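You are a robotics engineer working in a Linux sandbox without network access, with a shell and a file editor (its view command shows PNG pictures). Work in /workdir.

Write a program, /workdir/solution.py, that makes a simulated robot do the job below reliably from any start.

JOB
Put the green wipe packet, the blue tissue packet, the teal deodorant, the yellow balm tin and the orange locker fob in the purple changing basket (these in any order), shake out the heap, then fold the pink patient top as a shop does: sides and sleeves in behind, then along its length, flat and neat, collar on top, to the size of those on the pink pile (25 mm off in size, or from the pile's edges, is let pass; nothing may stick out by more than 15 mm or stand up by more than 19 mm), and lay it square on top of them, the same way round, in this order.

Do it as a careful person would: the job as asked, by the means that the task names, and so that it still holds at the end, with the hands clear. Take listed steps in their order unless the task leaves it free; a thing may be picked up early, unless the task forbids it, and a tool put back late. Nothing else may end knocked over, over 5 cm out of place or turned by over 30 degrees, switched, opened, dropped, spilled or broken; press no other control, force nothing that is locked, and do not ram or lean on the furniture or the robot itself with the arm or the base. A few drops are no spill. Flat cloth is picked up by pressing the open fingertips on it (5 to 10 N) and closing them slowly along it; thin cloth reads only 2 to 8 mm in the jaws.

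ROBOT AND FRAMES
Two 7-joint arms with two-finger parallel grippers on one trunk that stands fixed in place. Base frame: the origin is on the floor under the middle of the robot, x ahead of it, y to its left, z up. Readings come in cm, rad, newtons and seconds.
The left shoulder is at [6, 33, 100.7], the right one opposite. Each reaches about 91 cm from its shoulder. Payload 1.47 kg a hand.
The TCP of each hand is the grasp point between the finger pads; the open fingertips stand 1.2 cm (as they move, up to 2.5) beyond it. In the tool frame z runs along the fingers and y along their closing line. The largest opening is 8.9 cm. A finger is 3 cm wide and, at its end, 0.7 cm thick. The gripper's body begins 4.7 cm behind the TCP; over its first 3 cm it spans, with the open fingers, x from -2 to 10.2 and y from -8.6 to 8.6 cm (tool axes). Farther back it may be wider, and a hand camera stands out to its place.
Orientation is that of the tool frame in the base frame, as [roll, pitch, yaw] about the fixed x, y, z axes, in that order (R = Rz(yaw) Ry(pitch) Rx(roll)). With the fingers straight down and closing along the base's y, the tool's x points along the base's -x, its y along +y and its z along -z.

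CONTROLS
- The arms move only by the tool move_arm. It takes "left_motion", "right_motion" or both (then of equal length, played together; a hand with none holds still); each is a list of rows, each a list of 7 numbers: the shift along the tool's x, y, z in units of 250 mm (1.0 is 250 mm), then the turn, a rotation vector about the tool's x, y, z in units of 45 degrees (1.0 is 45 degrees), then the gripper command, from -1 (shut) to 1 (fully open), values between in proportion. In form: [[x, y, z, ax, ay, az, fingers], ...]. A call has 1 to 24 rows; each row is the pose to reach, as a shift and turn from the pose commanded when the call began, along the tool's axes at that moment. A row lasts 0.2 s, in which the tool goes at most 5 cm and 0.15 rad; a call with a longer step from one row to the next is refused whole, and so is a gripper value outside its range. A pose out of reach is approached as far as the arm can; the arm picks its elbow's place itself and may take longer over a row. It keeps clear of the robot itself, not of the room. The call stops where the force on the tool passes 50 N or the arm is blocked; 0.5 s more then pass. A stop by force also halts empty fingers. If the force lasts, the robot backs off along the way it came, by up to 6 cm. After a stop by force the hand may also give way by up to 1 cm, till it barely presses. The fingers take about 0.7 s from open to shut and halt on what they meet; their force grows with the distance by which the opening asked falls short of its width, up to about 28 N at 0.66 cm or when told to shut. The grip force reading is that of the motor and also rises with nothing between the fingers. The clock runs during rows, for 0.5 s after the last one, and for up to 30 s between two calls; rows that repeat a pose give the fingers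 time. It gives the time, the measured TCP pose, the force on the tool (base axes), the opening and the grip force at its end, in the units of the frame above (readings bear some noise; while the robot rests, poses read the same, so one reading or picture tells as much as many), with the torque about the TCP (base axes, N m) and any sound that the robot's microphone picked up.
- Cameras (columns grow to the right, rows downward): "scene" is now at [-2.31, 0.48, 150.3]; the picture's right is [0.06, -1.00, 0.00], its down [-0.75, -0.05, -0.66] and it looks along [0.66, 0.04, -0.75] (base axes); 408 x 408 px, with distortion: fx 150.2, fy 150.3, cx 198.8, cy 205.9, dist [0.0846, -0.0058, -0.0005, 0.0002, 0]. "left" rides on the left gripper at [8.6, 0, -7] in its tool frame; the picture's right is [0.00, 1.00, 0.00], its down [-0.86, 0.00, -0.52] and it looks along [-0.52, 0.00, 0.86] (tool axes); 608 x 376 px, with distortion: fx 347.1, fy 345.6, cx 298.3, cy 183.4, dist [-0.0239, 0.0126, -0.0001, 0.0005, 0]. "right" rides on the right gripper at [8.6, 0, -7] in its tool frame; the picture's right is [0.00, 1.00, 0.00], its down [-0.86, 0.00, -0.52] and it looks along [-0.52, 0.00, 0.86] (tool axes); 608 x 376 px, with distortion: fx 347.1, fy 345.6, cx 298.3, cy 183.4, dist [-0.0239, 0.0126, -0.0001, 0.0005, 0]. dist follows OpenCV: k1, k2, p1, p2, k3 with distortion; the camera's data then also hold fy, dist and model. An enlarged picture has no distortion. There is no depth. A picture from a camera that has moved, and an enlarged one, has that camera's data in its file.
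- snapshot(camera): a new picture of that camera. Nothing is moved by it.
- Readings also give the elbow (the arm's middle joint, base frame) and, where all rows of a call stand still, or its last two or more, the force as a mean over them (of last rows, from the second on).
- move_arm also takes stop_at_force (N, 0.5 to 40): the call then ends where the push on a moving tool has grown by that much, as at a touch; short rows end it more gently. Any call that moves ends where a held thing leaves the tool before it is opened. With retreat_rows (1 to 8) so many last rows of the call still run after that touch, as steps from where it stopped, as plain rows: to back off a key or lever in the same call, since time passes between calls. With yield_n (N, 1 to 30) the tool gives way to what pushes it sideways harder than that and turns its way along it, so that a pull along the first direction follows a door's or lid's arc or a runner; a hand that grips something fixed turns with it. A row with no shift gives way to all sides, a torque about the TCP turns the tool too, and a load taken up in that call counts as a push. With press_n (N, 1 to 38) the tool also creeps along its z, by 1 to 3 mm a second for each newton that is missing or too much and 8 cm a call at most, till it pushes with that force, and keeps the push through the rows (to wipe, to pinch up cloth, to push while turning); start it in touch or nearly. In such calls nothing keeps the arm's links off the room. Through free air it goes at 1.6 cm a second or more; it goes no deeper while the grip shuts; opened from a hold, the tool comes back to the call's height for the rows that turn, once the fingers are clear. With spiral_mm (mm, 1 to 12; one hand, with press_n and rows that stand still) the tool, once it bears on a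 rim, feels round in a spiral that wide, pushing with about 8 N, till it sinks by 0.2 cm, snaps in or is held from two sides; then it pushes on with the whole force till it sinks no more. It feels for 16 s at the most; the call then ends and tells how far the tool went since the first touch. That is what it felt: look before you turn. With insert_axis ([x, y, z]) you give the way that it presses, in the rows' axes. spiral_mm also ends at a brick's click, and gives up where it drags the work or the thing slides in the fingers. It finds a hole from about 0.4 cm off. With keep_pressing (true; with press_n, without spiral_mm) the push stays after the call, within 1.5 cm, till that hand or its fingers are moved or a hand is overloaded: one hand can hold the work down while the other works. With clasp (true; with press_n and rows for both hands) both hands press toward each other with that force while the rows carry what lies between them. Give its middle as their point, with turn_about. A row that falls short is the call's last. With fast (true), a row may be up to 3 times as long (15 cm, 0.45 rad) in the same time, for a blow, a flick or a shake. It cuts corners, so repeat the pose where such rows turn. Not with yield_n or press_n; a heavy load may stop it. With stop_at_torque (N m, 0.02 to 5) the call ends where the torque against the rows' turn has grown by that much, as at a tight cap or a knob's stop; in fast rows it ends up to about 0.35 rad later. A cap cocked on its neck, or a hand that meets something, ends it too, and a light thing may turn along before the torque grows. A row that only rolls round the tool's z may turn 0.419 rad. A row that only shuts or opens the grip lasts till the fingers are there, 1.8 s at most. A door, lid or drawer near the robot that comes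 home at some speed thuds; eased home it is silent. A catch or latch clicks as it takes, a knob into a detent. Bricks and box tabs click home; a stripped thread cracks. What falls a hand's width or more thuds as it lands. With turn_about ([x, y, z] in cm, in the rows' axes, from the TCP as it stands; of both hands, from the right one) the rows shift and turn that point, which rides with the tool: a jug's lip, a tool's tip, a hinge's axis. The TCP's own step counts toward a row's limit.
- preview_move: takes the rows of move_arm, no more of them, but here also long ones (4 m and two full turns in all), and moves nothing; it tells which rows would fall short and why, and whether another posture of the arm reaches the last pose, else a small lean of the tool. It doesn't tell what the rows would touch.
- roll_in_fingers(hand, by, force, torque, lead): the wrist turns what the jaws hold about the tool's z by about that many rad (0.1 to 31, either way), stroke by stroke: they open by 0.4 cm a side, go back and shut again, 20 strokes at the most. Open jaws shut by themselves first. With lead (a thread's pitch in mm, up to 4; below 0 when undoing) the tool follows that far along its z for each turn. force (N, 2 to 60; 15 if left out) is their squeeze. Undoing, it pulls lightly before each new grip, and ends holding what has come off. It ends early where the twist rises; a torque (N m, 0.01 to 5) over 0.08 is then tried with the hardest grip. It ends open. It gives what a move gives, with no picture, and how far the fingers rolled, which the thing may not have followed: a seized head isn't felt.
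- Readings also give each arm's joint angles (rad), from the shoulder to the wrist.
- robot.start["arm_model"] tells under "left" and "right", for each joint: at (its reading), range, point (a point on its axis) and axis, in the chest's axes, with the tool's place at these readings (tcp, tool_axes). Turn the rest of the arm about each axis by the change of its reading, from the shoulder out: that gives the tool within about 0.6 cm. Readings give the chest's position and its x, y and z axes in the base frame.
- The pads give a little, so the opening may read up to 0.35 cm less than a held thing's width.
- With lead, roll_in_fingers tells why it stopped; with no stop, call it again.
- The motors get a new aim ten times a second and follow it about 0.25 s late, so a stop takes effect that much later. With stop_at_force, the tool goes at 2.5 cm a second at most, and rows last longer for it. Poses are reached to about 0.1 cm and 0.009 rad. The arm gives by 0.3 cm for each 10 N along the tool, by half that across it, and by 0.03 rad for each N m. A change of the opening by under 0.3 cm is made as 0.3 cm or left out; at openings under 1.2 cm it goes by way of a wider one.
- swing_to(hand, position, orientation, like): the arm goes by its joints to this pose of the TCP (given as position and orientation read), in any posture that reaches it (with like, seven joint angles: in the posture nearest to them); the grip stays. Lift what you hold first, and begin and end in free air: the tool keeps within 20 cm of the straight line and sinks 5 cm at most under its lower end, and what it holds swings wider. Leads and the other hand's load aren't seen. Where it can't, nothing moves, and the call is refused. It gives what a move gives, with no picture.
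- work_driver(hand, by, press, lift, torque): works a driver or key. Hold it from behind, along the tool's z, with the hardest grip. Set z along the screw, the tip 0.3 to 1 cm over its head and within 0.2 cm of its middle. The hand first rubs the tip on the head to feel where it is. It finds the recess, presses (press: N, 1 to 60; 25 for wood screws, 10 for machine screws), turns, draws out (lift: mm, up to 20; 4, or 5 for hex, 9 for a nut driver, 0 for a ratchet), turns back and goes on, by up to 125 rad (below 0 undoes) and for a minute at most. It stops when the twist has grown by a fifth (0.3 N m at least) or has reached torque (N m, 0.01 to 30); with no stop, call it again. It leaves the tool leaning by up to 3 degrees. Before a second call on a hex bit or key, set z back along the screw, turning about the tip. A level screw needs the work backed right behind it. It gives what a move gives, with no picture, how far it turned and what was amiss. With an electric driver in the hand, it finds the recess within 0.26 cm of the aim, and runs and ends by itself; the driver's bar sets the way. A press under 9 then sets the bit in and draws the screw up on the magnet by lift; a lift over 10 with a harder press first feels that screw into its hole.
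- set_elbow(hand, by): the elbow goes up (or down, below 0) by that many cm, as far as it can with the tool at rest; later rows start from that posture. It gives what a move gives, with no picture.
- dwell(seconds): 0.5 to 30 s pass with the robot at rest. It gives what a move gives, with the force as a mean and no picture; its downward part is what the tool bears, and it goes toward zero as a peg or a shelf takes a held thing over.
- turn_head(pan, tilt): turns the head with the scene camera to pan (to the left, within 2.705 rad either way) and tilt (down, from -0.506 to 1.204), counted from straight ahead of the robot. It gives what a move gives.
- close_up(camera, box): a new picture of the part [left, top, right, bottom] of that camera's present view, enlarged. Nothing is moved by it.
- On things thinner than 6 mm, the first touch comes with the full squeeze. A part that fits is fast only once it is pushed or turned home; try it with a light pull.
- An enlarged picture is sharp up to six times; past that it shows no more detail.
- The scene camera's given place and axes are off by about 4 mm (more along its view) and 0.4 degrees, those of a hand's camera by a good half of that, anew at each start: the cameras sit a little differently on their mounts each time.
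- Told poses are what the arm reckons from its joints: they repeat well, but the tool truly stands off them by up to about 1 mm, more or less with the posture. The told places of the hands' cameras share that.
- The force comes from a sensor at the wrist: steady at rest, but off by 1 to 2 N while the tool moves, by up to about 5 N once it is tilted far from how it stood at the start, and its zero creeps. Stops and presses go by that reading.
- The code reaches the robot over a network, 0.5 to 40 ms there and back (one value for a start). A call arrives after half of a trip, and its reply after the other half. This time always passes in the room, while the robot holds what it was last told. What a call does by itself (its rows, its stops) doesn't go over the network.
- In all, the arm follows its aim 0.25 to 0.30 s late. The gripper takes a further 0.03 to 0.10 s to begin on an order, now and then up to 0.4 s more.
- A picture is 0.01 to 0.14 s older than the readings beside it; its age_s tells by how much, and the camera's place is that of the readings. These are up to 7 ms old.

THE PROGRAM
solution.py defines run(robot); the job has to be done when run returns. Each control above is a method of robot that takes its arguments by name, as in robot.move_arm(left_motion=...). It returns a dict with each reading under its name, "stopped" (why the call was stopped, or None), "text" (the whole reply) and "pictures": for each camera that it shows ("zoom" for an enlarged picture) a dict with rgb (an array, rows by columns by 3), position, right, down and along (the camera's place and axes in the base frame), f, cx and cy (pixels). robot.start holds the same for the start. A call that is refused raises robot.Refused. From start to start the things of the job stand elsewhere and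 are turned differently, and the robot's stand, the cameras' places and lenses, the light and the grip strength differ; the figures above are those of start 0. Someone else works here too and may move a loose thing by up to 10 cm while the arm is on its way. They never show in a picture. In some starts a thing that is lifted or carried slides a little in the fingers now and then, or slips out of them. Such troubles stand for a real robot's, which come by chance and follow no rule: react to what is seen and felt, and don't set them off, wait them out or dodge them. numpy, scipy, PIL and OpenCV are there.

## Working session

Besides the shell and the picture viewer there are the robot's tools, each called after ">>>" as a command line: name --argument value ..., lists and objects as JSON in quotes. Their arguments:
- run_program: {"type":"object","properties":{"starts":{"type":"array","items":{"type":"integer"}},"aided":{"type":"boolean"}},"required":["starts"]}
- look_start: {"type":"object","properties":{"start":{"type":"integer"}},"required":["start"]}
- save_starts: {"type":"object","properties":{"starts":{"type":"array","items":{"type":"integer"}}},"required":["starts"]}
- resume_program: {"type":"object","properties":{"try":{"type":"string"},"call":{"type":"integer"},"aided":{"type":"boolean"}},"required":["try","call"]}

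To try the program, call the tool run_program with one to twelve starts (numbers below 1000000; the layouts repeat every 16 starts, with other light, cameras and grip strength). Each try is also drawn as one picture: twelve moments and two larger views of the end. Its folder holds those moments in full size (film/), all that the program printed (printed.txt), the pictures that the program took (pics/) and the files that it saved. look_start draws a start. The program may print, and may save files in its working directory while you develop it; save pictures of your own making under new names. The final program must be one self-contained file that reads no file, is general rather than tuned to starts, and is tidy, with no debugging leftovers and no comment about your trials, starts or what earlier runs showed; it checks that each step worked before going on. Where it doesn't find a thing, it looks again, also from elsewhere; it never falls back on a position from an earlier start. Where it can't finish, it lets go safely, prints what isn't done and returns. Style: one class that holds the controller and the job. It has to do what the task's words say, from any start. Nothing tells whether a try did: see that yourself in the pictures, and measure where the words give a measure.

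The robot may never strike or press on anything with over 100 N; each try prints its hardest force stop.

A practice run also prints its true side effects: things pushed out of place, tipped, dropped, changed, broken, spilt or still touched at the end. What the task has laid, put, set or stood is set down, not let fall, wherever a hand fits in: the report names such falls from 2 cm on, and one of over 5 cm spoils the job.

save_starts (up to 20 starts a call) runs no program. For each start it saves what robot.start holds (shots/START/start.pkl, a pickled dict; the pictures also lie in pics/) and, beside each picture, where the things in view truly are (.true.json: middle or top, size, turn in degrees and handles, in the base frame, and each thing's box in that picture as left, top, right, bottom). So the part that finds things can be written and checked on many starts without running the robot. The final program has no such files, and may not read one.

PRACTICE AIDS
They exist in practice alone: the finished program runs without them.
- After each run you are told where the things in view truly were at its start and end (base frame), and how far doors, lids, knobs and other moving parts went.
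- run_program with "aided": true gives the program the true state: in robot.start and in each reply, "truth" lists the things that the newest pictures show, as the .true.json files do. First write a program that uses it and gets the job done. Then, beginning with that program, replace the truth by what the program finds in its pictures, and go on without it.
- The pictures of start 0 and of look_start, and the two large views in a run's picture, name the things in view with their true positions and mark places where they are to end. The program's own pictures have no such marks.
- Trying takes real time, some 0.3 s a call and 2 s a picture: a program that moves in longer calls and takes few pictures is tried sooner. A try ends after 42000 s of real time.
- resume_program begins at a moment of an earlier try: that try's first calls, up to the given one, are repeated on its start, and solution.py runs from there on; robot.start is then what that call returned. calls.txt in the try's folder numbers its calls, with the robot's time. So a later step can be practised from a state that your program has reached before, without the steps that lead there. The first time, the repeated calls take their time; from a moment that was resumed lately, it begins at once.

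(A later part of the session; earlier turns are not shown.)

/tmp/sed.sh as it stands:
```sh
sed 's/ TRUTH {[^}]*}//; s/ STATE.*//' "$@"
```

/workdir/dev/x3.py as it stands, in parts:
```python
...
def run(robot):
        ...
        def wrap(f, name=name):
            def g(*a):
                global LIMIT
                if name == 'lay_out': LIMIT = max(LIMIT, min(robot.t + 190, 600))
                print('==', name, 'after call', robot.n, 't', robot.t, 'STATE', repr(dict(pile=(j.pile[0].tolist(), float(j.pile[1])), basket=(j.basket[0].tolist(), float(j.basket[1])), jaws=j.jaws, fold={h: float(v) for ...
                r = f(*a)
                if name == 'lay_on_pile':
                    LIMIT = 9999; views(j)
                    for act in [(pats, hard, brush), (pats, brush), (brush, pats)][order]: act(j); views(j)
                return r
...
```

```bash
cd /workdir/runs; for s in 400 401 402 406 407 408 409 410 411 414 415; do echo "=== $s $(grep ^variant 027_start$s/log.txt)"; grep -E '^(==|hold |notch|Mishap|LATE|Stopped|Not done)' 027_start$s/log.txt | sed 's/ STATE.*//; s/after call //; s/== //; s/notch [0-9.]* /n/; s/ t / /' | tr '\n' ';' | cut -c1-1500; echo; done; echo; sh /tmp/sed.sh 027_start412/log.txt | sed 's/np.float64//g' | cut -c1-220
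```

```text
=== 400 variant 6.6 25.5 1
hang 100 135.1;hand_over 104 143.6;hang 109 160.7;hand_over 114 171.8;hold_up 119 182.3;hold - 60.2 0.46 63.5 25.0;take_sleeve 125 192.5;n13.0;hold_up 132 210.6;hold - 57.2 0.56 48.5 41.5;take_sleeve 140 222.3;n28.5;hold_up 147 240.1;hold - 68.4 0.63 45.0 42.5;take_sleeve 159 254.1;n22.0;hold_up 165 271.7;hold - 62.0 0.99 45.5 45.0;flip 176 286.7;hold_up 183 313.6;hold - 37.9 0.72 47.0 53.0;lay_out 189 323.5;take_side 193 329.7;turn_side 206 364.0;fold_sides 213 376.8;find_crease 218 389.4;take_crease 221 393.8;lay_on_pile 227 409.5;views;pats;views;brush;views;

=== 401 variant 6.0 25.5 0
hang 107 154.4;hand_over 111 162.4;hang 116 180.4;hand_over 121 190.3;hold_up 126 205.9;hold - 69.7 0.33 62.5 38.5;take_sleeve 134 217.9;n25.5;hold_up 141 242.9;hold - 70.9 0.63 55.0 43.5;take_sleeve 155 260.4;n17.0;hold_up 161 283.0;hold - 64.7 0.98 46.5 46.5;flip 173 298.9;hold_up 180 321.2;hold - 39.9 0.85 50.0 56.0;lay_out 186 331.2;take_side 190 337.6;turn_side 203 371.4;turn_over 209 384.4;Mishap: the top does not lie face up.;hang 224 414.6;hand_over 228 422.7;hang 233 439.8;hand_over 238 450.9;hold_up 243 466.8;hold - 69.7 0.4 55.5 43.5;take_sleeve 251 480.3;n16.5;hold_up 258 504.2;hold - 62.2 0.47 58.5 42.5;take_sleeve 269 518.9;n23.0;LATE;

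=== 402 variant 6.0 26.0 1
hang 102 134.1;hand_over 106 142.2;hang 111 156.1;hand_over 116 167.4;hold_up 121 184.0;hold - 71.2 0.65 52.0 39.5;take_sleeve 131 196.6;n21.5;hold_up 137 217.6;hold - 62.1 0.99 46.5 46.0;flip 148 233.4;hold_up 155 256.4;hold - 38.2 0.81 51.5 56.0;lay_out 161 268.0;take_side 165 274.4;turn_side 178 310.5;fold_sides 184 320.9;find_crease 191 333.9;take_crease 194 337.7;lay_on_pile 200 353.8;views;pats;views;brush;views;

=== 406 variant 6.0 26.0 0
hang 104 130.2;hand_over 108 139.5;hang 113 151.5;hand_over 118 161.0;hold_up 123 176.3;hold - 69.1 0.55 50.0 41.0;take_sleeve 132 189.3;n18.0;hold_up 138 216.4;hold - 56.4 1.0 42.5 47.5;take_sleeve 147 229.2;n41.5;hold_up 153 246.6;hold - 65.2 0.38 44.0 37.0;take_sleeve 165 261.5;n9.5;hang 165 261.5;hand_over 170 274.1;hold_up 175 290.5;hold - 68.6 0.53 66.5 30.5;take_sleeve 184 303.9;n9.0;hang 184 303.9;hand_over 189 316.1;hold_up 194 327.0;hold - 66.2 0.56 62.0 33.0;take_sleeve 202 338.4;n9.0;hang 202 338.4;hand_over 207 350.2;hold_up 212 366.9;hold - 63.6 0.56 62.0 32.0;take_sleeve 219 378.3;n20.0;hold_up 226 401.9;hold - 65.6 0.66 50.5 41.5;take_sleeve 237 416.8;n21.5;LATE;

=== 407 variant 6.0 25.5 0
hang 104 138.4;hand_over 108 146.4;hang 113 163.4;hand_over 118 174.0;hold_up 123 190.4;hold - 66.1 0.68 65.5 31.0;take_sleeve 131 202.1;n11.0;hold_up 138 223.9;hold - 60.0 0.29 59.5 38.0;take_sleeve 147 235.4;n14.0;hold_up 154 259.9;hold - 53.2 0.39 53.0 59.5;take_sleeve 162 270.8;n41.0;hold_up 168 291.3;hold - 62.2 0.53 58.5 40.0;hang 179 305.7;hand_over 184 315.5;hold_up 189 330.8;hold - 66.8 0.27 65.5 41.0;take_sleeve 196 341.5;n22.5;hold_up 203 363.0;hold - 70.8 0.59 55.5 41.5;take_sleeve 217 380.7;n18.5;hold_up 223 402.1;hold - 62.8 0.97 46.0 46.0;flip 233 414.8;LATE;

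=== 408 variant 6.6 26.0 0
hang 104 133.4;hand_over 108 141.2;hang 113 154.1;hand_over 118 164.2;hold_up 123 175.2;hold - 60.4 0.33 60.0 33.5;take_sleeve 129 185.5;n12.5;hold_up 136 204.9;hold - 58.5 0.75 57.5 32.5;take_sleeve 146 219.2;n21.0;hold_up 152 238.6;hold - 58.9 0.97 50.0 43.5;flip 162 252.5;hold_up 170 277.1;hold - 40.8 0.81 49.5 61.0;lay_out 176 286.6;take_side 180 292.8;turn_side 193 325.4;turn_over 199 337.3;Mishap: the top does not lie face up.;hang 215 374.8;hand_over 219 383.0;hang 224 400.7;hand_over 229 413.6;hold_up 234 426.3;hold - 69.6 0.56 49.0 41.5;take_sleeve 242 437.2;n21.0;hold_up 248 455.0;hold - 61.8 0.98 45.0 48.0;flip 259 469.8;LATE;

=== 409 variant 6.0 25.5 2
hang 103 130.2;hand_over 107 139.3;hang 112 155.3;hand_over 117 167.8;hold_up 122 184.4;hold - 65.9 0.67 60.5 32.0;take_sleeve 130 196.1;n19.5;hold_up 136 217.7;hold - 64.5 0.99 46.0 45.0;flip 148 232.6;hold_up 156 257.1;hold - 40.5 0.85 50.5 62.0;lay_out 162 267.5;take_side 166 273.3;turn_side 179 305.2;turn_over 185 316.7;Mishap: the collar is not where it should be.;hang 201 348.6;hand_over 205 356.2;hang 210 372.8;hand_over 215 382.4;hold_up 220 397.9;hold - 68.7 0.56 63.0 36.0;take_sleeve 229 409.0;n19.0;hold_up 236 431.5;hold - 67.8 0.51 70.5 29.5;take_sleeve 249 445.5;n11.5;LATE;

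=== 410 variant 6.0 26.0 2
hang 118 159.5;hand_over 122 167.5;hang 127 185.4;hand_over 132 196.5;hold_up 137 212.7;hold - 61.8 0.96 48.0 45.0;flip 144 224.7;hold_up 151 249.7;hold - 40.7 0.8 51.0 61.5;lay_out 157 260.3;take_side 161 266.3;Mishap: the collar is not where it should be.;hang 172 294.3;hand_over 176 303.7;hang 181 319.8;hand_over 186 331.1;hold_up 191 346.6;hold - 68.9 0.68 52.5 41.0;take_sleeve 200 358.2;n22.5;hold_up 206 379.9;hold - 65.1 0.97 45.5 47.0;flip 218 394.5;hold_up 225 417.2;hold - 38.3 0.85 48.0 55.0;lay_out 231 427.4;take_side 235 433.5;turn_side 248 466.8;fold_sides 254 478.7;find_crease 264 493.8;take_crease 266 496.8;lay_on_pile 272 512.0;views;brush;views;pats;views;

=== 411 variant 6.6 26.0 2
hang 100 136.0;hand_over 104 145.8;hang 109 163.8;hand_over 114 175.5;hold_up 119 186.7;hold - 60.8 0.38 101.0 21.5;take_sleeve 127 198.2;n10.5;hang 127 198.2;hand_over 132 210.6;hold_up 137 233.8;hold - 60.8 0.38 101.0 21.5;take_sleeve 143 244.2;n10.5;hang 143 244.2;hand_over 148 255.2;hold_up 153 266.9;hold - 58.9 0.47 44.0 34.0;take_sleeve 160 278.8;n16.5;hold_up 167 302.0;hold - 65.2 0.67 42.5 41.0;take_sleeve 179 316.4;n24.5;hold_up 185 337.6;hold - 62.3 0.99 45.0 45.0;flip 196 352.7;hold_up 204 379.9;hold - 39.6 0.79 48.0 60.0;lay_out 210 390.9;take_side 214 397.1;turn_side 227 432.4;turn_over 234 445.3;Mishap: the top does not lie face up.;hang 250 475.2;hand_over 254 485.1;hang 259 499.5;hand_over 264 510.2;hold_up 269 526.4;hold - 59.6 0.35 62.5 26.0;take_sleeve 276 539.3;n12.0;hold_up 282 560.5;hold - 50.6 0.74 42.5 43.5;take_sleeve 289 570.8;n26.0;hang 289 570.8;hand_over 294 583.0;LATE;

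=== 414 variant 6.6 25.5 2
hang 104 137.9;hand_over 108 147.2;hang 113 164.9;hand_over 118 175.9;hold_up 123 187.2;hold - 65.3 0.55 63.5 31.0;take_sleeve 131 198.1;n10.5;hang 131 198.1;hand_over 136 208.9;hold_up 141 225.7;hold - 66.2 0.57 66.0 31.0;take_sleeve 149 236.7;n11.0;hold_up 156 259.6;hold - 53.7 0.31 58.5 52.5;take_sleeve 164 270.3;n40.0;Mishap: the top lies out of reach.;hang 170 285.5;hand_over 174 293.9;hang 179 306.4;hand_over 184 316.7;hang 189 327.6;hand_over 194 337.8;hang 199 355.5;hand_over 204 365.9;hold_up 209 375.7;hold - 57.8 0.47 50.5 33.5;take_sleeve 214 384.5;n14.5;hold_up 221 407.2;hold - 59.3 0.66 42.5 43.0;take_sleeve 231 421.0;n20.5;LATE;

=== 415 variant 6.0 25.5 0
hang 104 147.8;hand_over 108 155.7;hang 113 173.7;hand_over 118 184.0;hold_up 123 199.4;hold - 60.9 0.61 62.5 31.0;take_sleeve 130 211.0;n20.5;hold_up 137 230.4;hold - 65.1 0.43 64.5 30.0;take_sleeve 149 244.7;n9.0;hang 149 244.7;hand_over 154 257.8;hold_up 159 274.0;hold - 71.6 0.66 52.5 38.5;take_sleeve 169 287.0;n22.0;hold_up 175 308.5;hold - 62.4 0.98 45.5 44.5;flip 186 321.6;hold_up 194 346.8;hold - 38.7 0.94 48.5 53.0;lay_out 200 356.6;take_side 204 362.6;turn_side 217 392.6;turn_over 224 403.9;fold_sides 245 446.5;find_crease 252 459.9;take_crease 254 462.1;lay_on_pile 260 481.6;views;pats;views;hard;views;brush;views;


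variant 6.0 25.5 2
#1 4s swing_to t 4.0 late 3.5 | l [ 42.  58. 108.] F [ 0.4 -0.2  0.1] o 8.87 j [-0.6 -0.4  0.   2.2  0.   1.  -0. ] 
#2 7s swing_to t 7.4 late 2.9 | r [ 42. -52. 108.] F [-0.9  0.7  0.3] o 8.87 j [-0.5 -0.5 -0.   2.3 -0.   1.   0. ] 
#3 8s turn_head t 8.5 late 0.6 
#4 8s snapshot
#5 9s close_up
#6 10s close_up
#7 12s move_arm t 11.1 late 0.5 | r [ 69.2 -28.6 120.2] F [-0.6  0.4  0.2] o 8.87 j [-0.2  0.2  0.3  1.3 -0.1  1.2  0. ] 
#8 13s snapshot
locate [ 74.2 -28.3] (array([ 74. , -29.3]), (-0.18729818392573883), (0.40752636363350087), 0)
#9 16s move_arm t 14.1 late 0.9 | r [ 42.1 -52.  108. ] F [-1.   0.7  0.3] o 8.87 j [-0.5 -0.5 -0.   2.3 -0.   1.   0. ] 
#10 18s move_arm t 15.8 late 0.2 | l [ 60.3  49.9 100. ] F [ 0.6 -0.8  0.4] o 8.87 j [-0.5  0.   0.1  2.1 -0.   0.6  0. ] 
#11 18s snapshot
locate [65.  51.5] (array([65.9, 52.2]), (-0.43633239281172087), (0.6286157598866206), 0)
#12 19s move_arm t 16.6 late 0.1 | l [ 61.1  50.7 100. ] F [ 0.6 -0.8  0.1] o 8.87 j [-0.5  0.   0.1  2.1 -0.   0.6 -0. ] 
#13 20s snapshot
locate [65.9 52.2] (array([65.8, 52.3]), (-0.43633153873731767), (0.6028873808670436), 0)
#14 21s move_arm t 17.6 late 0.1 | l [ 59.1  44.  100. ] F [0.4 0.1 0. ] o 8.87 j [-0.4 -0.1  0.2  2.2  0.   0.5 -0. ] 
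#15 21s snapshot
locate (64, 45) (array([65.8, 52. ]), (-0.43633223399308907), (0.7601586329872086), 0)
#16 22s move_arm t 18.6 late 0.1 | l [ 61.1  50.6 100. ] F [ 0.5 -0.6  0.1] o 8.87 j [-0.4  0.   0.1  2.1 -0.   0.6  0. ] 
#17 23s snapshot
locate [65.8 52. ] (array([65.9, 52.3]), (-0.43633238047598377), (0.6200384307749873), 0)
#18 24s move_arm t 19.7 late -0.0 | l [ 59.7  62.6 100. ] F [ 0.4 -0.5  0.5] o 8.87 j [-0.5  0.2  0.   1.9  0.   0.6 -0. ] 
#19 25s snapshot
locate (64, 65) (array([65.6, 52.6]), (-0.43633234007122135), (0.8887320480365932), 0)
#20 26s move_arm t 20.9 late 0.1 | l [60.9 51.  99.9] F [ 0.5 -0.6  0.1] o 8.87 j [-0.4  0.   0.1  2.1 -0.   0.5  0. ] 
#21 26s snapshot
locate [65.6 52.6] (array([65.9, 52.4]), (-0.4363305387948295), (0.6206654678776378), 0)
Stopped: the pile or the basket is not to be seen.
#22 29s move_arm t 23.3 late 0.9 | l [ 42.  58. 108.] F [ 0.4 -0.5  0.1] o 8.87 j [-0.6 -0.4 -0.   2.2 -0.   1.   0. ] | r [ 42.  -52.  108.1] F [-0.7  0.6  0. ] o 8.87 j [-0.5 -0.5 -0.   2.3 -0.   1.   0. ] 
Not done: the teal deodorant is not in the basket.
Not done: the green wipe packet is not in the basket.
Not done: the blue tissue packet is not in the basket.
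Not done: the yellow balm tin is not in the basket.
Not done: the orange locker fob is not in the basket.
Not done: the top is not folded on the pile.
```

```bash
cd /workdir; ls; wc -l src/*; cat src/constants.txt; cat src/p0*
```

```text
__pycache__
dev
pics
runs
shots
solution.py
src
start0
   12 src/constants.txt
  193 src/p0.py
  185 src/p1.py
  126 src/p2.py
  242 src/p3.py
  192 src/p4.py
   44 src/p5.py
  994 total
LENGTH, WIDTH = 36.0, 27.6  # of a folded top
BODY, STRIP = 46.5, 26.0  # its width spread out, and with the sides in; lifting it widens that a little
PATIENCE = 900  # seconds after which nothing is begun anew
COLLAR = (0, 4, 6.3, 7.6, 9.2, 12), (0, 0.35, 1.0, 1.8, 0.35, -0.8)  # its outline, outward from the middle
FINGER = 2.5  # how far the shut fingertips stand beyond the grasp point
AHEAD, LEFT = np.array([1.0, 0.0]), np.array([0.0, 1.0])
# Rows of (x, z) that throw the top out ahead by its hem, and of (distance past the pile's near edge, height over
# the pile) that swing it out over the pile once it is folded.
FLING = [(62, 139), (74, 139), (62, 138), (53, 137), (52, 137), (53, 139), (65, 134), (76, 128), (75, 139), (80, 130),
         (83, 117), (81, 104), (72, 96), (63, 86)]
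SWING = [(4, 39), (-2, 39), (-15, 39), (-14, 39), (-2, 39), (11, 37), (17, 37), (16, 26), (13, 17)]
INSET, TOL = 5.0, 4.5
"""Tidies five toiletries into a basket, shakes out a top, folds it and lays it on its pile.

Lengths are in cm, in the robot's base frame.
"""
import cv2
import numpy as np
from scipy.optimize import least_squares
from scipy.spatial.transform import Rotation

TABLE, TRAY, PILE_TOP = 74.0, 74.4, 78.3
UP = np.array([0.0, 0.0, 1.0])
SIDE = {"left": 1, "right": -1}
OTHER = {"left": "right", "right": "left"}
SHOULDER = {"left": np.array([6.0, 33.0, 100.7]), "right": np.array([6.0, -33.0, 100.7])}
WRIST = np.array([7.6, 0.0, 24.7])  # from the wrist to the grasp point, in the axes of an unrolled tool
PARK = {"left": (42, 58, 108), "right": (42, -52, 108)}
REACH = 87.0
WIDE = 8.9

# Colours: ranges of log(red / green) and log(blue / green), counted from those of the table.
COLOURS = {
    "teal": ((-3, -0.17), (-0.05, 0.33)),
    "green": ((-3, -0.15), (-3, -0.15)),
    "blue": ((-3, 0.1), (0.27, 3)),
    "yellow": ((0.1, 0.48), (-3, -0.35)),
    "orange": ((0.52, 3), (-3, -0.17)),
    "purple": ((0.25, 3), (0.48, 3)),
    "pink": ((0.33, 3), (-0.05, 0.42)),
}

# Name: its place in the basket, and the ways it can lie. Each gives the length (0 for an upright cylinder), width,
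# foot and top of the coloured part, and the height at which to grip.
ITEMS = {
    "teal deodorant": ((-4.0, 5.8), [(0, 3.0, 0, 1.9, 5.1), (3.8, 3.0, 0.8, 2.2, 2.85)]),
    "green wipe packet": ((2.9, -4.4), [(7.0, 4.2, 0, 2.0, 2.75), (7.0, 2.0, 0, 4.2, 3.5)]),
    "blue tissue packet": ((2.9, 4.4), [(6.9, 4.45, 0, 2.2, 2.75), (6.9, 2.2, 0, 4.5, 3.5)]),
    "yellow balm tin": ((-4.0, -5.4), [(0, 3.6, 1.3, 2.2, 2.85)]),
    "orange locker fob": ((-4.0, -0.2), [(4.4, 2.95, 0.3, 1.4, 2.85), (4.4, 1.6, 0.3, 2.8, 3.0)]),
}
#CONSTANTS


class Job:
    def __init__(self, robot):
        self.robot = robot
        self.reply = robot.start
        self.aim = {hand: self.pose(hand) for hand in SIDE}
        self.jaws = {hand: WIDE for hand in SIDE}
        self.table_tint = {}
        self.head_error = np.eye(3)
        self.scene = self.pile = self.basket = None
        self.fold, self.slant = {}, {}

    # ---- Moving

    def pose(self, hand):
        turn = Rotation.from_euler("xyz", self.reply[hand + "_orientation"]).as_matrix()
        return np.array(self.reply[hand + "_position"], float), turn

    def place(self, hand):
        return self.aim[hand][0]

    def opening(self, hand):
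        return self.reply[hand + "_opening"]

    def force(self, hand):
        return np.array(self.reply[hand + "_contact_force"], float)

    @staticmethod
    def way(heading):
        return np.array([np.cos(np.radians(heading)), np.sin(np.radians(heading)), 0.0])

    @staticmethod
    def tool(heading, lean):
        """Fingers down, leaning toward the heading and closing across it (degrees)."""
        return Rotation.from_euler("ZYZ", [heading, 180 - lean, 180], degrees=True).as_matrix()

    @staticmethod
    def bearing(hand, point):
        x, y = np.asarray(point[:2]) - SHOULDER[hand][:2]
        return np.degrees(np.arctan2(y, x))

    @staticmethod
    def wrist_distance(hand, point, turn):
        x, y, z = turn.T @ (point - SHOULDER[hand])
        return np.hypot(np.hypot(x, y) - WRIST[0], z - WRIST[2])

    @staticmethod
    def lean(hand, point, least=0.0, limit=62.0):
        """How far the tool must lean away from its shoulder for the wrist to stay within the limit."""
        leans = np.radians(np.arange(least, 111))
        offset = np.asarray(point, float) - SHOULDER[hand]
        spans = np.hypot(np.hypot(*offset[:2]) - WRIST[0] * np.cos(leans) - WRIST[2] * np.sin(leans),
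                         offset[2] - WRIST[0] * np.sin(leans) + WRIST[2] * np.cos(leans))
        return np.degrees(leans[np.argmin(np.maximum(spans, limit))])

    def outward(self, hand, point, least=0.0, limit=62.0, ridge=None):
        """The tool leaning just enough to reach the point; with ridge, its pads lie along that compass direction."""
        turn = self.tool(self.bearing(hand, point), self.lean(hand, point, least, limit))
        if ridge is None:
            return turn
        across = np.cross(turn[:, 2], self.way(ridge))
        across /= np.linalg.norm(across)
        return np.c_[np.cross(across, turn[:, 2]), across, turn[:, 2]]

    def play(self, paths, **options):
        """Plays rows of (position, orientation, opening) for one hand or both; tells if they all ran."""
        count = max(map(len, paths.values()))
        paths = {hand: rows + rows[-1:] * (count - len(rows)) for hand, rows in paths.items()}
        for first in range(0, count, 24):
            motions = {}
            for hand, rows in paths.items():
                origin, axes = self.aim[hand]
                motions[hand + "_motion"] = [
                    [*axes.T @ (point - origin) / 25, *Rotation.from_matrix(axes.T @ turn).as_rotvec() / (np.pi / 4),
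                     float(np.clip(2 * jaws / WIDE - 1, -1, 1))] for point, turn, jaws in rows[first:first + 24]]
            self.reply = self.robot.move_arm(**motions, **options)
            there = not self.reply["stopped"]
            for hand, rows in paths.items():
                point, turn, self.jaws[hand] = rows[first:first + 24][-1]
                got = self.pose(hand)
                miss = max(np.linalg.norm(got[0] - point), 15 * Rotation.from_matrix(turn.T @ got[1]).magnitude())
                self.aim[hand] = got if self.reply["stopped"] or "press_n" in options else (point, turn)
                if miss > 1.5:
                    self.aim[hand], there = got, False
            if not there:
                return False
        return True

    def go(self, *legs, step=4.8, rest=0, **options):
        """Moves through legs, each {hand: (position, orientation or None, opening if it changes)}."""
        hands = {hand for leg in legs for hand in leg}
        paths = {hand: [(*self.aim[hand], self.jaws[hand])] for hand in hands}
        for leg in legs:
            moves = {}
            for hand in hands:
                start, axes, jaws = paths[hand][-1]
                point, turn, jaws = (*leg.get(hand, (start, None)), jaws)[:3]
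                swing = np.zeros(3) if turn is None else Rotation.from_matrix(axes.T @ turn).as_rotvec()
                moves[hand] = start, np.array(point, float) - start, axes, swing, jaws
            need = max(max(np.linalg.norm(m[1]) / step, np.linalg.norm(m[3]) * 33 / max(step, 4.8)) for m in moves.values())
            count = max(1, int(np.ceil(need)))
            for hand, (start, shift, axes, swing, jaws) in moves.items():
                paths[hand] += [(start + shift * part, axes @ Rotation.from_rotvec(swing * part).as_matrix(), jaws)
                                for part in np.arange(1, count + 1) / count]
        if step > 4.9:
            options["fast"] = True
        return self.play({hand: rows[1:] + rows[-1:] * rest for hand, rows in paths.items()}, **options)

    def at(self, hand, point, *jaws, **style):
        """A leg that takes one hand to the point, or as near to it as the arm reaches."""
        offset = np.array(point, float) - SHOULDER[hand]
        offset[:2] *= min(np.sqrt(REACH ** 2 - offset[2] ** 2) / np.hypot(*offset[:2]), 1)
        point = SHOULDER[hand] + offset
        return {hand: (point, self.outward(hand, point, **style), *jaws)}

    def shifted(self, shift, *hands):
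        """A leg that shifts the hands without turning them."""
        return {hand: (self.place(hand) + shift, None) for hand in hands}

    def parked(self, *hands):
        return {hand: self.at(hand, PARK[hand], WIDE, least=20)[hand] for hand in hands}

    def grip(self, **openings):
        return self.play({hand: [(*self.aim[hand], jaws)] for hand, jaws in openings.items()})

    def swing(self, hand, point, turn):
        """Takes a hand to the pose by its joints, so that the elbow ends on top."""
        bearing = self.bearing(hand, point)
        roll = Rotation.from_matrix(self.tool(bearing, np.degrees(np.arccos(-turn[2, 2]))).T @ turn).as_rotvec()[2]
        like = [-SIDE[hand] * np.radians(bearing), -0.3, 0, 2.2, 0, 0.8, roll]
        angles = Rotation.from_matrix(turn).as_euler("xyz")
        self.reply = self.robot.swing_to(hand=hand, position=point.tolist(), orientation=angles.tolist(), like=like)
        self.aim[hand] = self.pose(hand)

    def straighten(self, *hands, beyond=0.8):
        """Brings elbows that have drifted aside back on top, where the arms reach farthest and move most freely."""
        for hand in hands:
            if abs(self.reply[hand + "_joint angles"][2]) > beyond:
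                try:
                    if self.holds(hand):
                        self.reply = self.robot.set_elbow(hand=hand, by=20)
                    else:
                        self.swing(hand, *self.aim[hand])
                except self.robot.Refused:
                    print('refused to straighten', hand)  #D
                    continue

    def get_ready(self):
        for hand in SIDE:
            self.swing(hand, *self.parked(hand)[hand][:2])
        self.reply = self.robot.turn_head(pan=0.15, tilt=0.6)
        self.scene = self.snapshot("scene")
```

```bash
cd /workdir; cat src/p1*
```

```text
    # ---- Seeing

    @staticmethod
    def project(picture, points):
        offset = np.asarray(points, float) - picture["position"]
        depth = np.maximum(offset @ picture["along"], 1e-3)
        x, y = np.clip(offset @ picture["right"] / depth, -3, 3), np.clip(offset @ picture["down"] / depth, -3, 3)
        k1, k2, p1, p2, k3 = picture["dist"]
        r2 = np.minimum(x * x + y * y, 5)
        scale = 1 + k1 * r2 + k2 * r2 ** 2 + k3 * r2 ** 3
        x, y = x * scale + 2 * p1 * x * y + p2 * (r2 + 2 * x * x), y * scale + p1 * (r2 + 2 * y * y) + 2 * p2 * x * y
        return np.stack([picture["f"] * x + picture["cx"], picture["fy"] * y + picture["cy"]], -1)

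    @staticmethod
    def shadow(picture, points, height):
        """Where the lines of sight through the points meet the given height."""
        offset = np.asarray(points, float) - picture["position"]
        return (picture["position"] + offset * (height - picture["position"][2]) / np.minimum(offset[..., 2:], -1e-3))[..., :2]

    def develop(self, raw, camera):
        picture = {key: np.array(raw[key], float) for key in ("position", "right", "down", "along", "f", "cx", "cy")}
        picture.update(camera=camera, fy=raw.get("fy") or raw["f"], dist=np.zeros(5) if raw.get("dist") is None else raw["dist"])
        if camera == "scene":
            for axis in ("right", "down", "along"):
                picture[axis] = self.head_error @ picture[axis]
        level = np.log(cv2.GaussianBlur(np.asarray(raw["rgb"], np.float32), (0, 0), 0.8) + 4)
        picture["tint"] = np.dstack([level[..., 0] - level[..., 1], level[..., 2] - level[..., 1], level[..., 1]])
        if camera not in self.table_tint:
            self.table_tint[camera] = 0
            tint = self.sample(picture, self.level_grid((50, 125), (-40, 65), TABLE, 1.0)).reshape(-1, 3)
            tint = tint[tint[:, 2] > 4.2]
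            greenest = np.median(tint[tint[:, 0] < np.percentile(tint[:, 0], 35)], 0)
            self.table_tint[camera] = np.median(tint[abs(tint - greenest)[:, :2].max(1) < 0.08], 0)
        return picture

    def snapshot(self, camera):
        return self.develop(self.robot.snapshot(camera=camera)["pictures"][camera], camera)

    def zoom(self, points):
        """An enlarged picture from the head that takes in the points."""
        pixels = self.project(self.scene, np.reshape(points, (-1, 3)))
        size = self.scene["tint"].shape[0]
        half = min(np.ptp(pixels, axis=0).max() / 2 + 2, size / 2)
        middle = np.clip((pixels.min(0) + pixels.max(0)) / 2, half, size - half)
        box = [int(value) for value in (*middle - half, *middle + half)]
        return self.develop(self.robot.close_up(camera="scene", box=box)["pictures"]["zoom"], "scene")

    def sample(self, picture, points):
        """Redness, blueness and brightness at the points, each counted from the table's own."""
        pixels = self.project(picture, points).astype(np.float32)
        tint = cv2.remap(picture["tint"], pixels, None, cv2.INTER_LINEAR, borderValue=(np.nan,) * 3)
        return tint - self.table_tint[picture["camera"]]

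    def shows(self, picture, grid, colour):
        """Where the picture shows the colour at the grid's points."""
        tint = self.sample(picture, grid)
        mask = tint[..., 2] > -1.9
        for channel, (low, high) in enumerate(COLOURS[colour]):
            mask &= (tint[..., channel] > low) & (tint[..., channel] < high)
        return cv2.morphologyEx(mask.astype(np.uint8), cv2.MORPH_OPEN, np.ones((3, 3), np.uint8)) > 0

    @staticmethod
    def level_grid(xs, ys, height, pitch):
        x, y = np.meshgrid(np.arange(*xs, pitch), np.arange(*ys, pitch), indexing="ij")
        return np.dstack([x, y, np.full_like(x, height)])

    @staticmethod
    def patches(mask, least=1, bridge=1):
        """The connected parts of a mask, the largest first; gaps of up to bridge cells don't part them."""
        grown = cv2.dilate(mask.astype(np.uint8), np.ones((bridge, bridge), np.uint8))
        labels = cv2.connectedComponents(grown)[1] * mask
        areas = np.bincount(labels.ravel())[1:]
        return [labels == label + 1 for label in np.argsort(-areas)[:6] if areas[label] >= least]

    @staticmethod
    def turned(angle):
        return np.array([[np.cos(angle), -np.sin(angle)], [np.sin(angle), np.cos(angle)]])

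    @staticmethod
    def rim(length, width, height, rounding=0.0):
        """Points round a level rectangle with rounded corners; without a length, round a circle."""
        length, rounding = (length, rounding) if length else (width, width / 2)
        angles = (np.arange(24) + 0.5) * np.pi / 12
        ways = np.c_[np.cos(angles), np.sin(angles)]
        return np.c_[np.sign(ways) * [length / 2 - rounding, width / 2 - rounding] + ways * rounding, np.full(24, height)]

    def fit_solid(self, picture, spots, solid):
        """The place, turn and misfit of a solid whose outline, cast on the table, goes round the spots."""
        angles = np.arange(72) * np.pi / 36
        ways = np.array([np.cos(angles), np.sin(angles)])
        hull = cv2.convexHull(spots[:, :2].astype(np.float32))[:, 0]
        seen = (hull @ ways).max(0)

        def misfit(pose):
            points = np.c_[solid[:, :2] @ self.turned(pose[2]).T + pose[:2], solid[:, 2]]
            return (self.shadow(picture, points, TABLE) @ ways).max(0) - seen

        fits = [least_squares(misfit, [*hull.mean(0), angle], loss="soft_l1", f_scale=0.15, max_nfev=25) for angle in (-0.7, 0.02, 0.7, 1.5)]
        best = min(fits, key=lambda fit: fit.cost)
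        return best.x[:2], (best.x[2] + np.pi / 2) % np.pi - np.pi / 2, np.abs(best.fun).mean()

    def find(self, picture, colour, solids, region, pitch):
        """The best match in the region for one of the solids: (place, turn, misfit, which solid), or None."""
        grid = self.level_grid(*region, TABLE, pitch)
        least = min(np.prod(np.ptp(solid[:, :2], axis=0)) for solid in solids) / 6 / pitch ** 2
        fits = [(*self.fit_solid(picture, grid[patch], solid), which)
                for patch in self.patches(self.shows(picture, grid, colour), least, bridge=7)[:3]
                for which, solid in enumerate(solids)]
        return min(fits, key=lambda fit: fit[2] * (1 + fit[3]), default=None)

    def find_basket(self, picture):
        solid = np.vstack([self.rim(15, 20, TABLE + 5, 1.0), self.rim(13.4, 18.4, TABLE, 1.0)])
        return self.find(picture, "purple", [solid], ((44, 105), (20, 92)), 0.2)

    def find_pile(self, picture):
        solid = np.vstack([self.rim(LENGTH - 3.2, WIDTH, height, 0.8) - (1.4, 0, 0) for height in (PILE_TOP - 0.4, TRAY + 1)]
                          + [(LENGTH / 2 - 0.3, side * 7.5, PILE_TOP - 0.4) for side in (-1, 1)])
        return self.find(picture, "pink", [solid], ((44, 112), (-62, 12)), 0.2)

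    def find_item(self, picture, name):
        solids = [np.vstack([self.rim(length, width, TRAY + height, 0.2) for height in (foot, top)])
                  for length, width, foot, top, _ in ITEMS[name][1]]
        if "deodorant" in name:  # upright, its cap hides the half that is turned away
            solids[0] = solids[0][solids[0][:, 0] > 0]
        return self.find(picture, name.split()[0], solids, ((45, 100), (-20, 80)), 0.15)

    def within(self, spots, thing, length, width):
        """Which spots lie in a rectangle of that size round the thing."""
        local = abs((spots - thing[0]) @ self.turned(thing[1]))
        return (local[..., 0] < length / 2) & (local[..., 1] < width / 2)

    def cloth(self, picture, grid):
        """Where the picture shows the top at the grid's points, leaving out what lines up with the pile."""
        mask = self.shows(picture, grid, "pink")
        for height in (TRAY + 0.5, PILE_TOP):
            mask &= ~self.within(self.shadow(picture, grid, height), self.pile, LENGTH + 4, WIDTH + 4)
        found = self.patches(mask, 200)
        if not found:
            raise RuntimeError("the top is not where it should be")
        return found[0]

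    def spread(self, xs, ys, picture=None, pitch=0.25):
        """The spots in that part of the table which the top covers, as the picture or else the head shows them."""
        grid = self.level_grid(xs, ys, TABLE + 0.6, pitch)
        return grid[self.cloth(picture or self.zoom(grid[::10, ::10]), grid)][:, :2]

    @staticmethod
    def edge(spots, origin, way):
        """Where a line from the origin along the way leaves the cloth."""
        offset = spots - origin
        reach = (offset @ way)[abs(offset @ [-way[1], way[0]]) < 1.0]
        if len(reach) < 50:
            raise RuntimeError("the top's edge is not where it should be")
        return origin + way * np.percentile(reach, 99.5)

    def find_neck(self, spots, guess, heading):
        """The middle of the neck's edge, the top's turn and the misfit, from the outline of the collar."""
        offsets, best = np.arange(-100, 101) * 0.3, (None, None, np.inf)
        for angle in np.radians(heading + np.arange(-24, 25, 2)):
            along, across = ((spots - guess) @ self.turned(angle)).T
            outline = np.full(len(offsets), -50.0)
            np.maximum.at(outline, np.clip(np.round(across / 0.3).astype(int) + 100, 0, 200), along)
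            for middle in offsets[abs(offsets) < 13]:
                near = abs(offsets - middle) < 11
                for size in (1.0, 0.92, 0.84):
                    rest = outline[near] - np.interp(abs(offsets[near] - middle) / size, *COLLAR)
                    misfit = np.minimum(abs(rest - np.median(rest)), 1.5).mean() / size
                    if misfit < best[2]:
                        best = guess + self.turned(angle) @ (np.median(rest), middle), angle, misfit
        return best

    def neckline(self, picture, neck, height):
        """How plainly the seam of the front's deep neckline shows below the neck, from 0 to 1."""
        local = self.level_grid((-13, 0), (-8, 8.1), height, 0.2)
        grid = np.dstack([local[..., :2] @ self.turned(neck[1]).T + neck[0], local[..., 2]])
        inside = cv2.erode(self.shows(picture, grid, "pink").astype(np.float32), np.ones((3, 3)))
        light = np.nan_to_num(self.sample(picture, grid)[..., 2]) * inside
        near, wide = (cv2.GaussianBlur(light, (0, 0), blur) / (cv2.GaussianBlur(inside, (0, 0), blur) + 1e-3) for blur in (1, 4))
        dark = (np.clip((wide - near) / 0.04, -1, 1) * inside)[15:44, 15:66]
        darkest = dark[:, 0]
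        for column in range(1, 51):  # the darkest line that first falls and then rises
            steps = np.pad(darkest, 1, constant_values=-99) - 0.15
            darkest = dark[:, column] + np.max([darkest, steps[2:] if column < 29 else darkest, steps[:-2] if column > 21 else darkest], 0)
        return darkest.max() / 51
```

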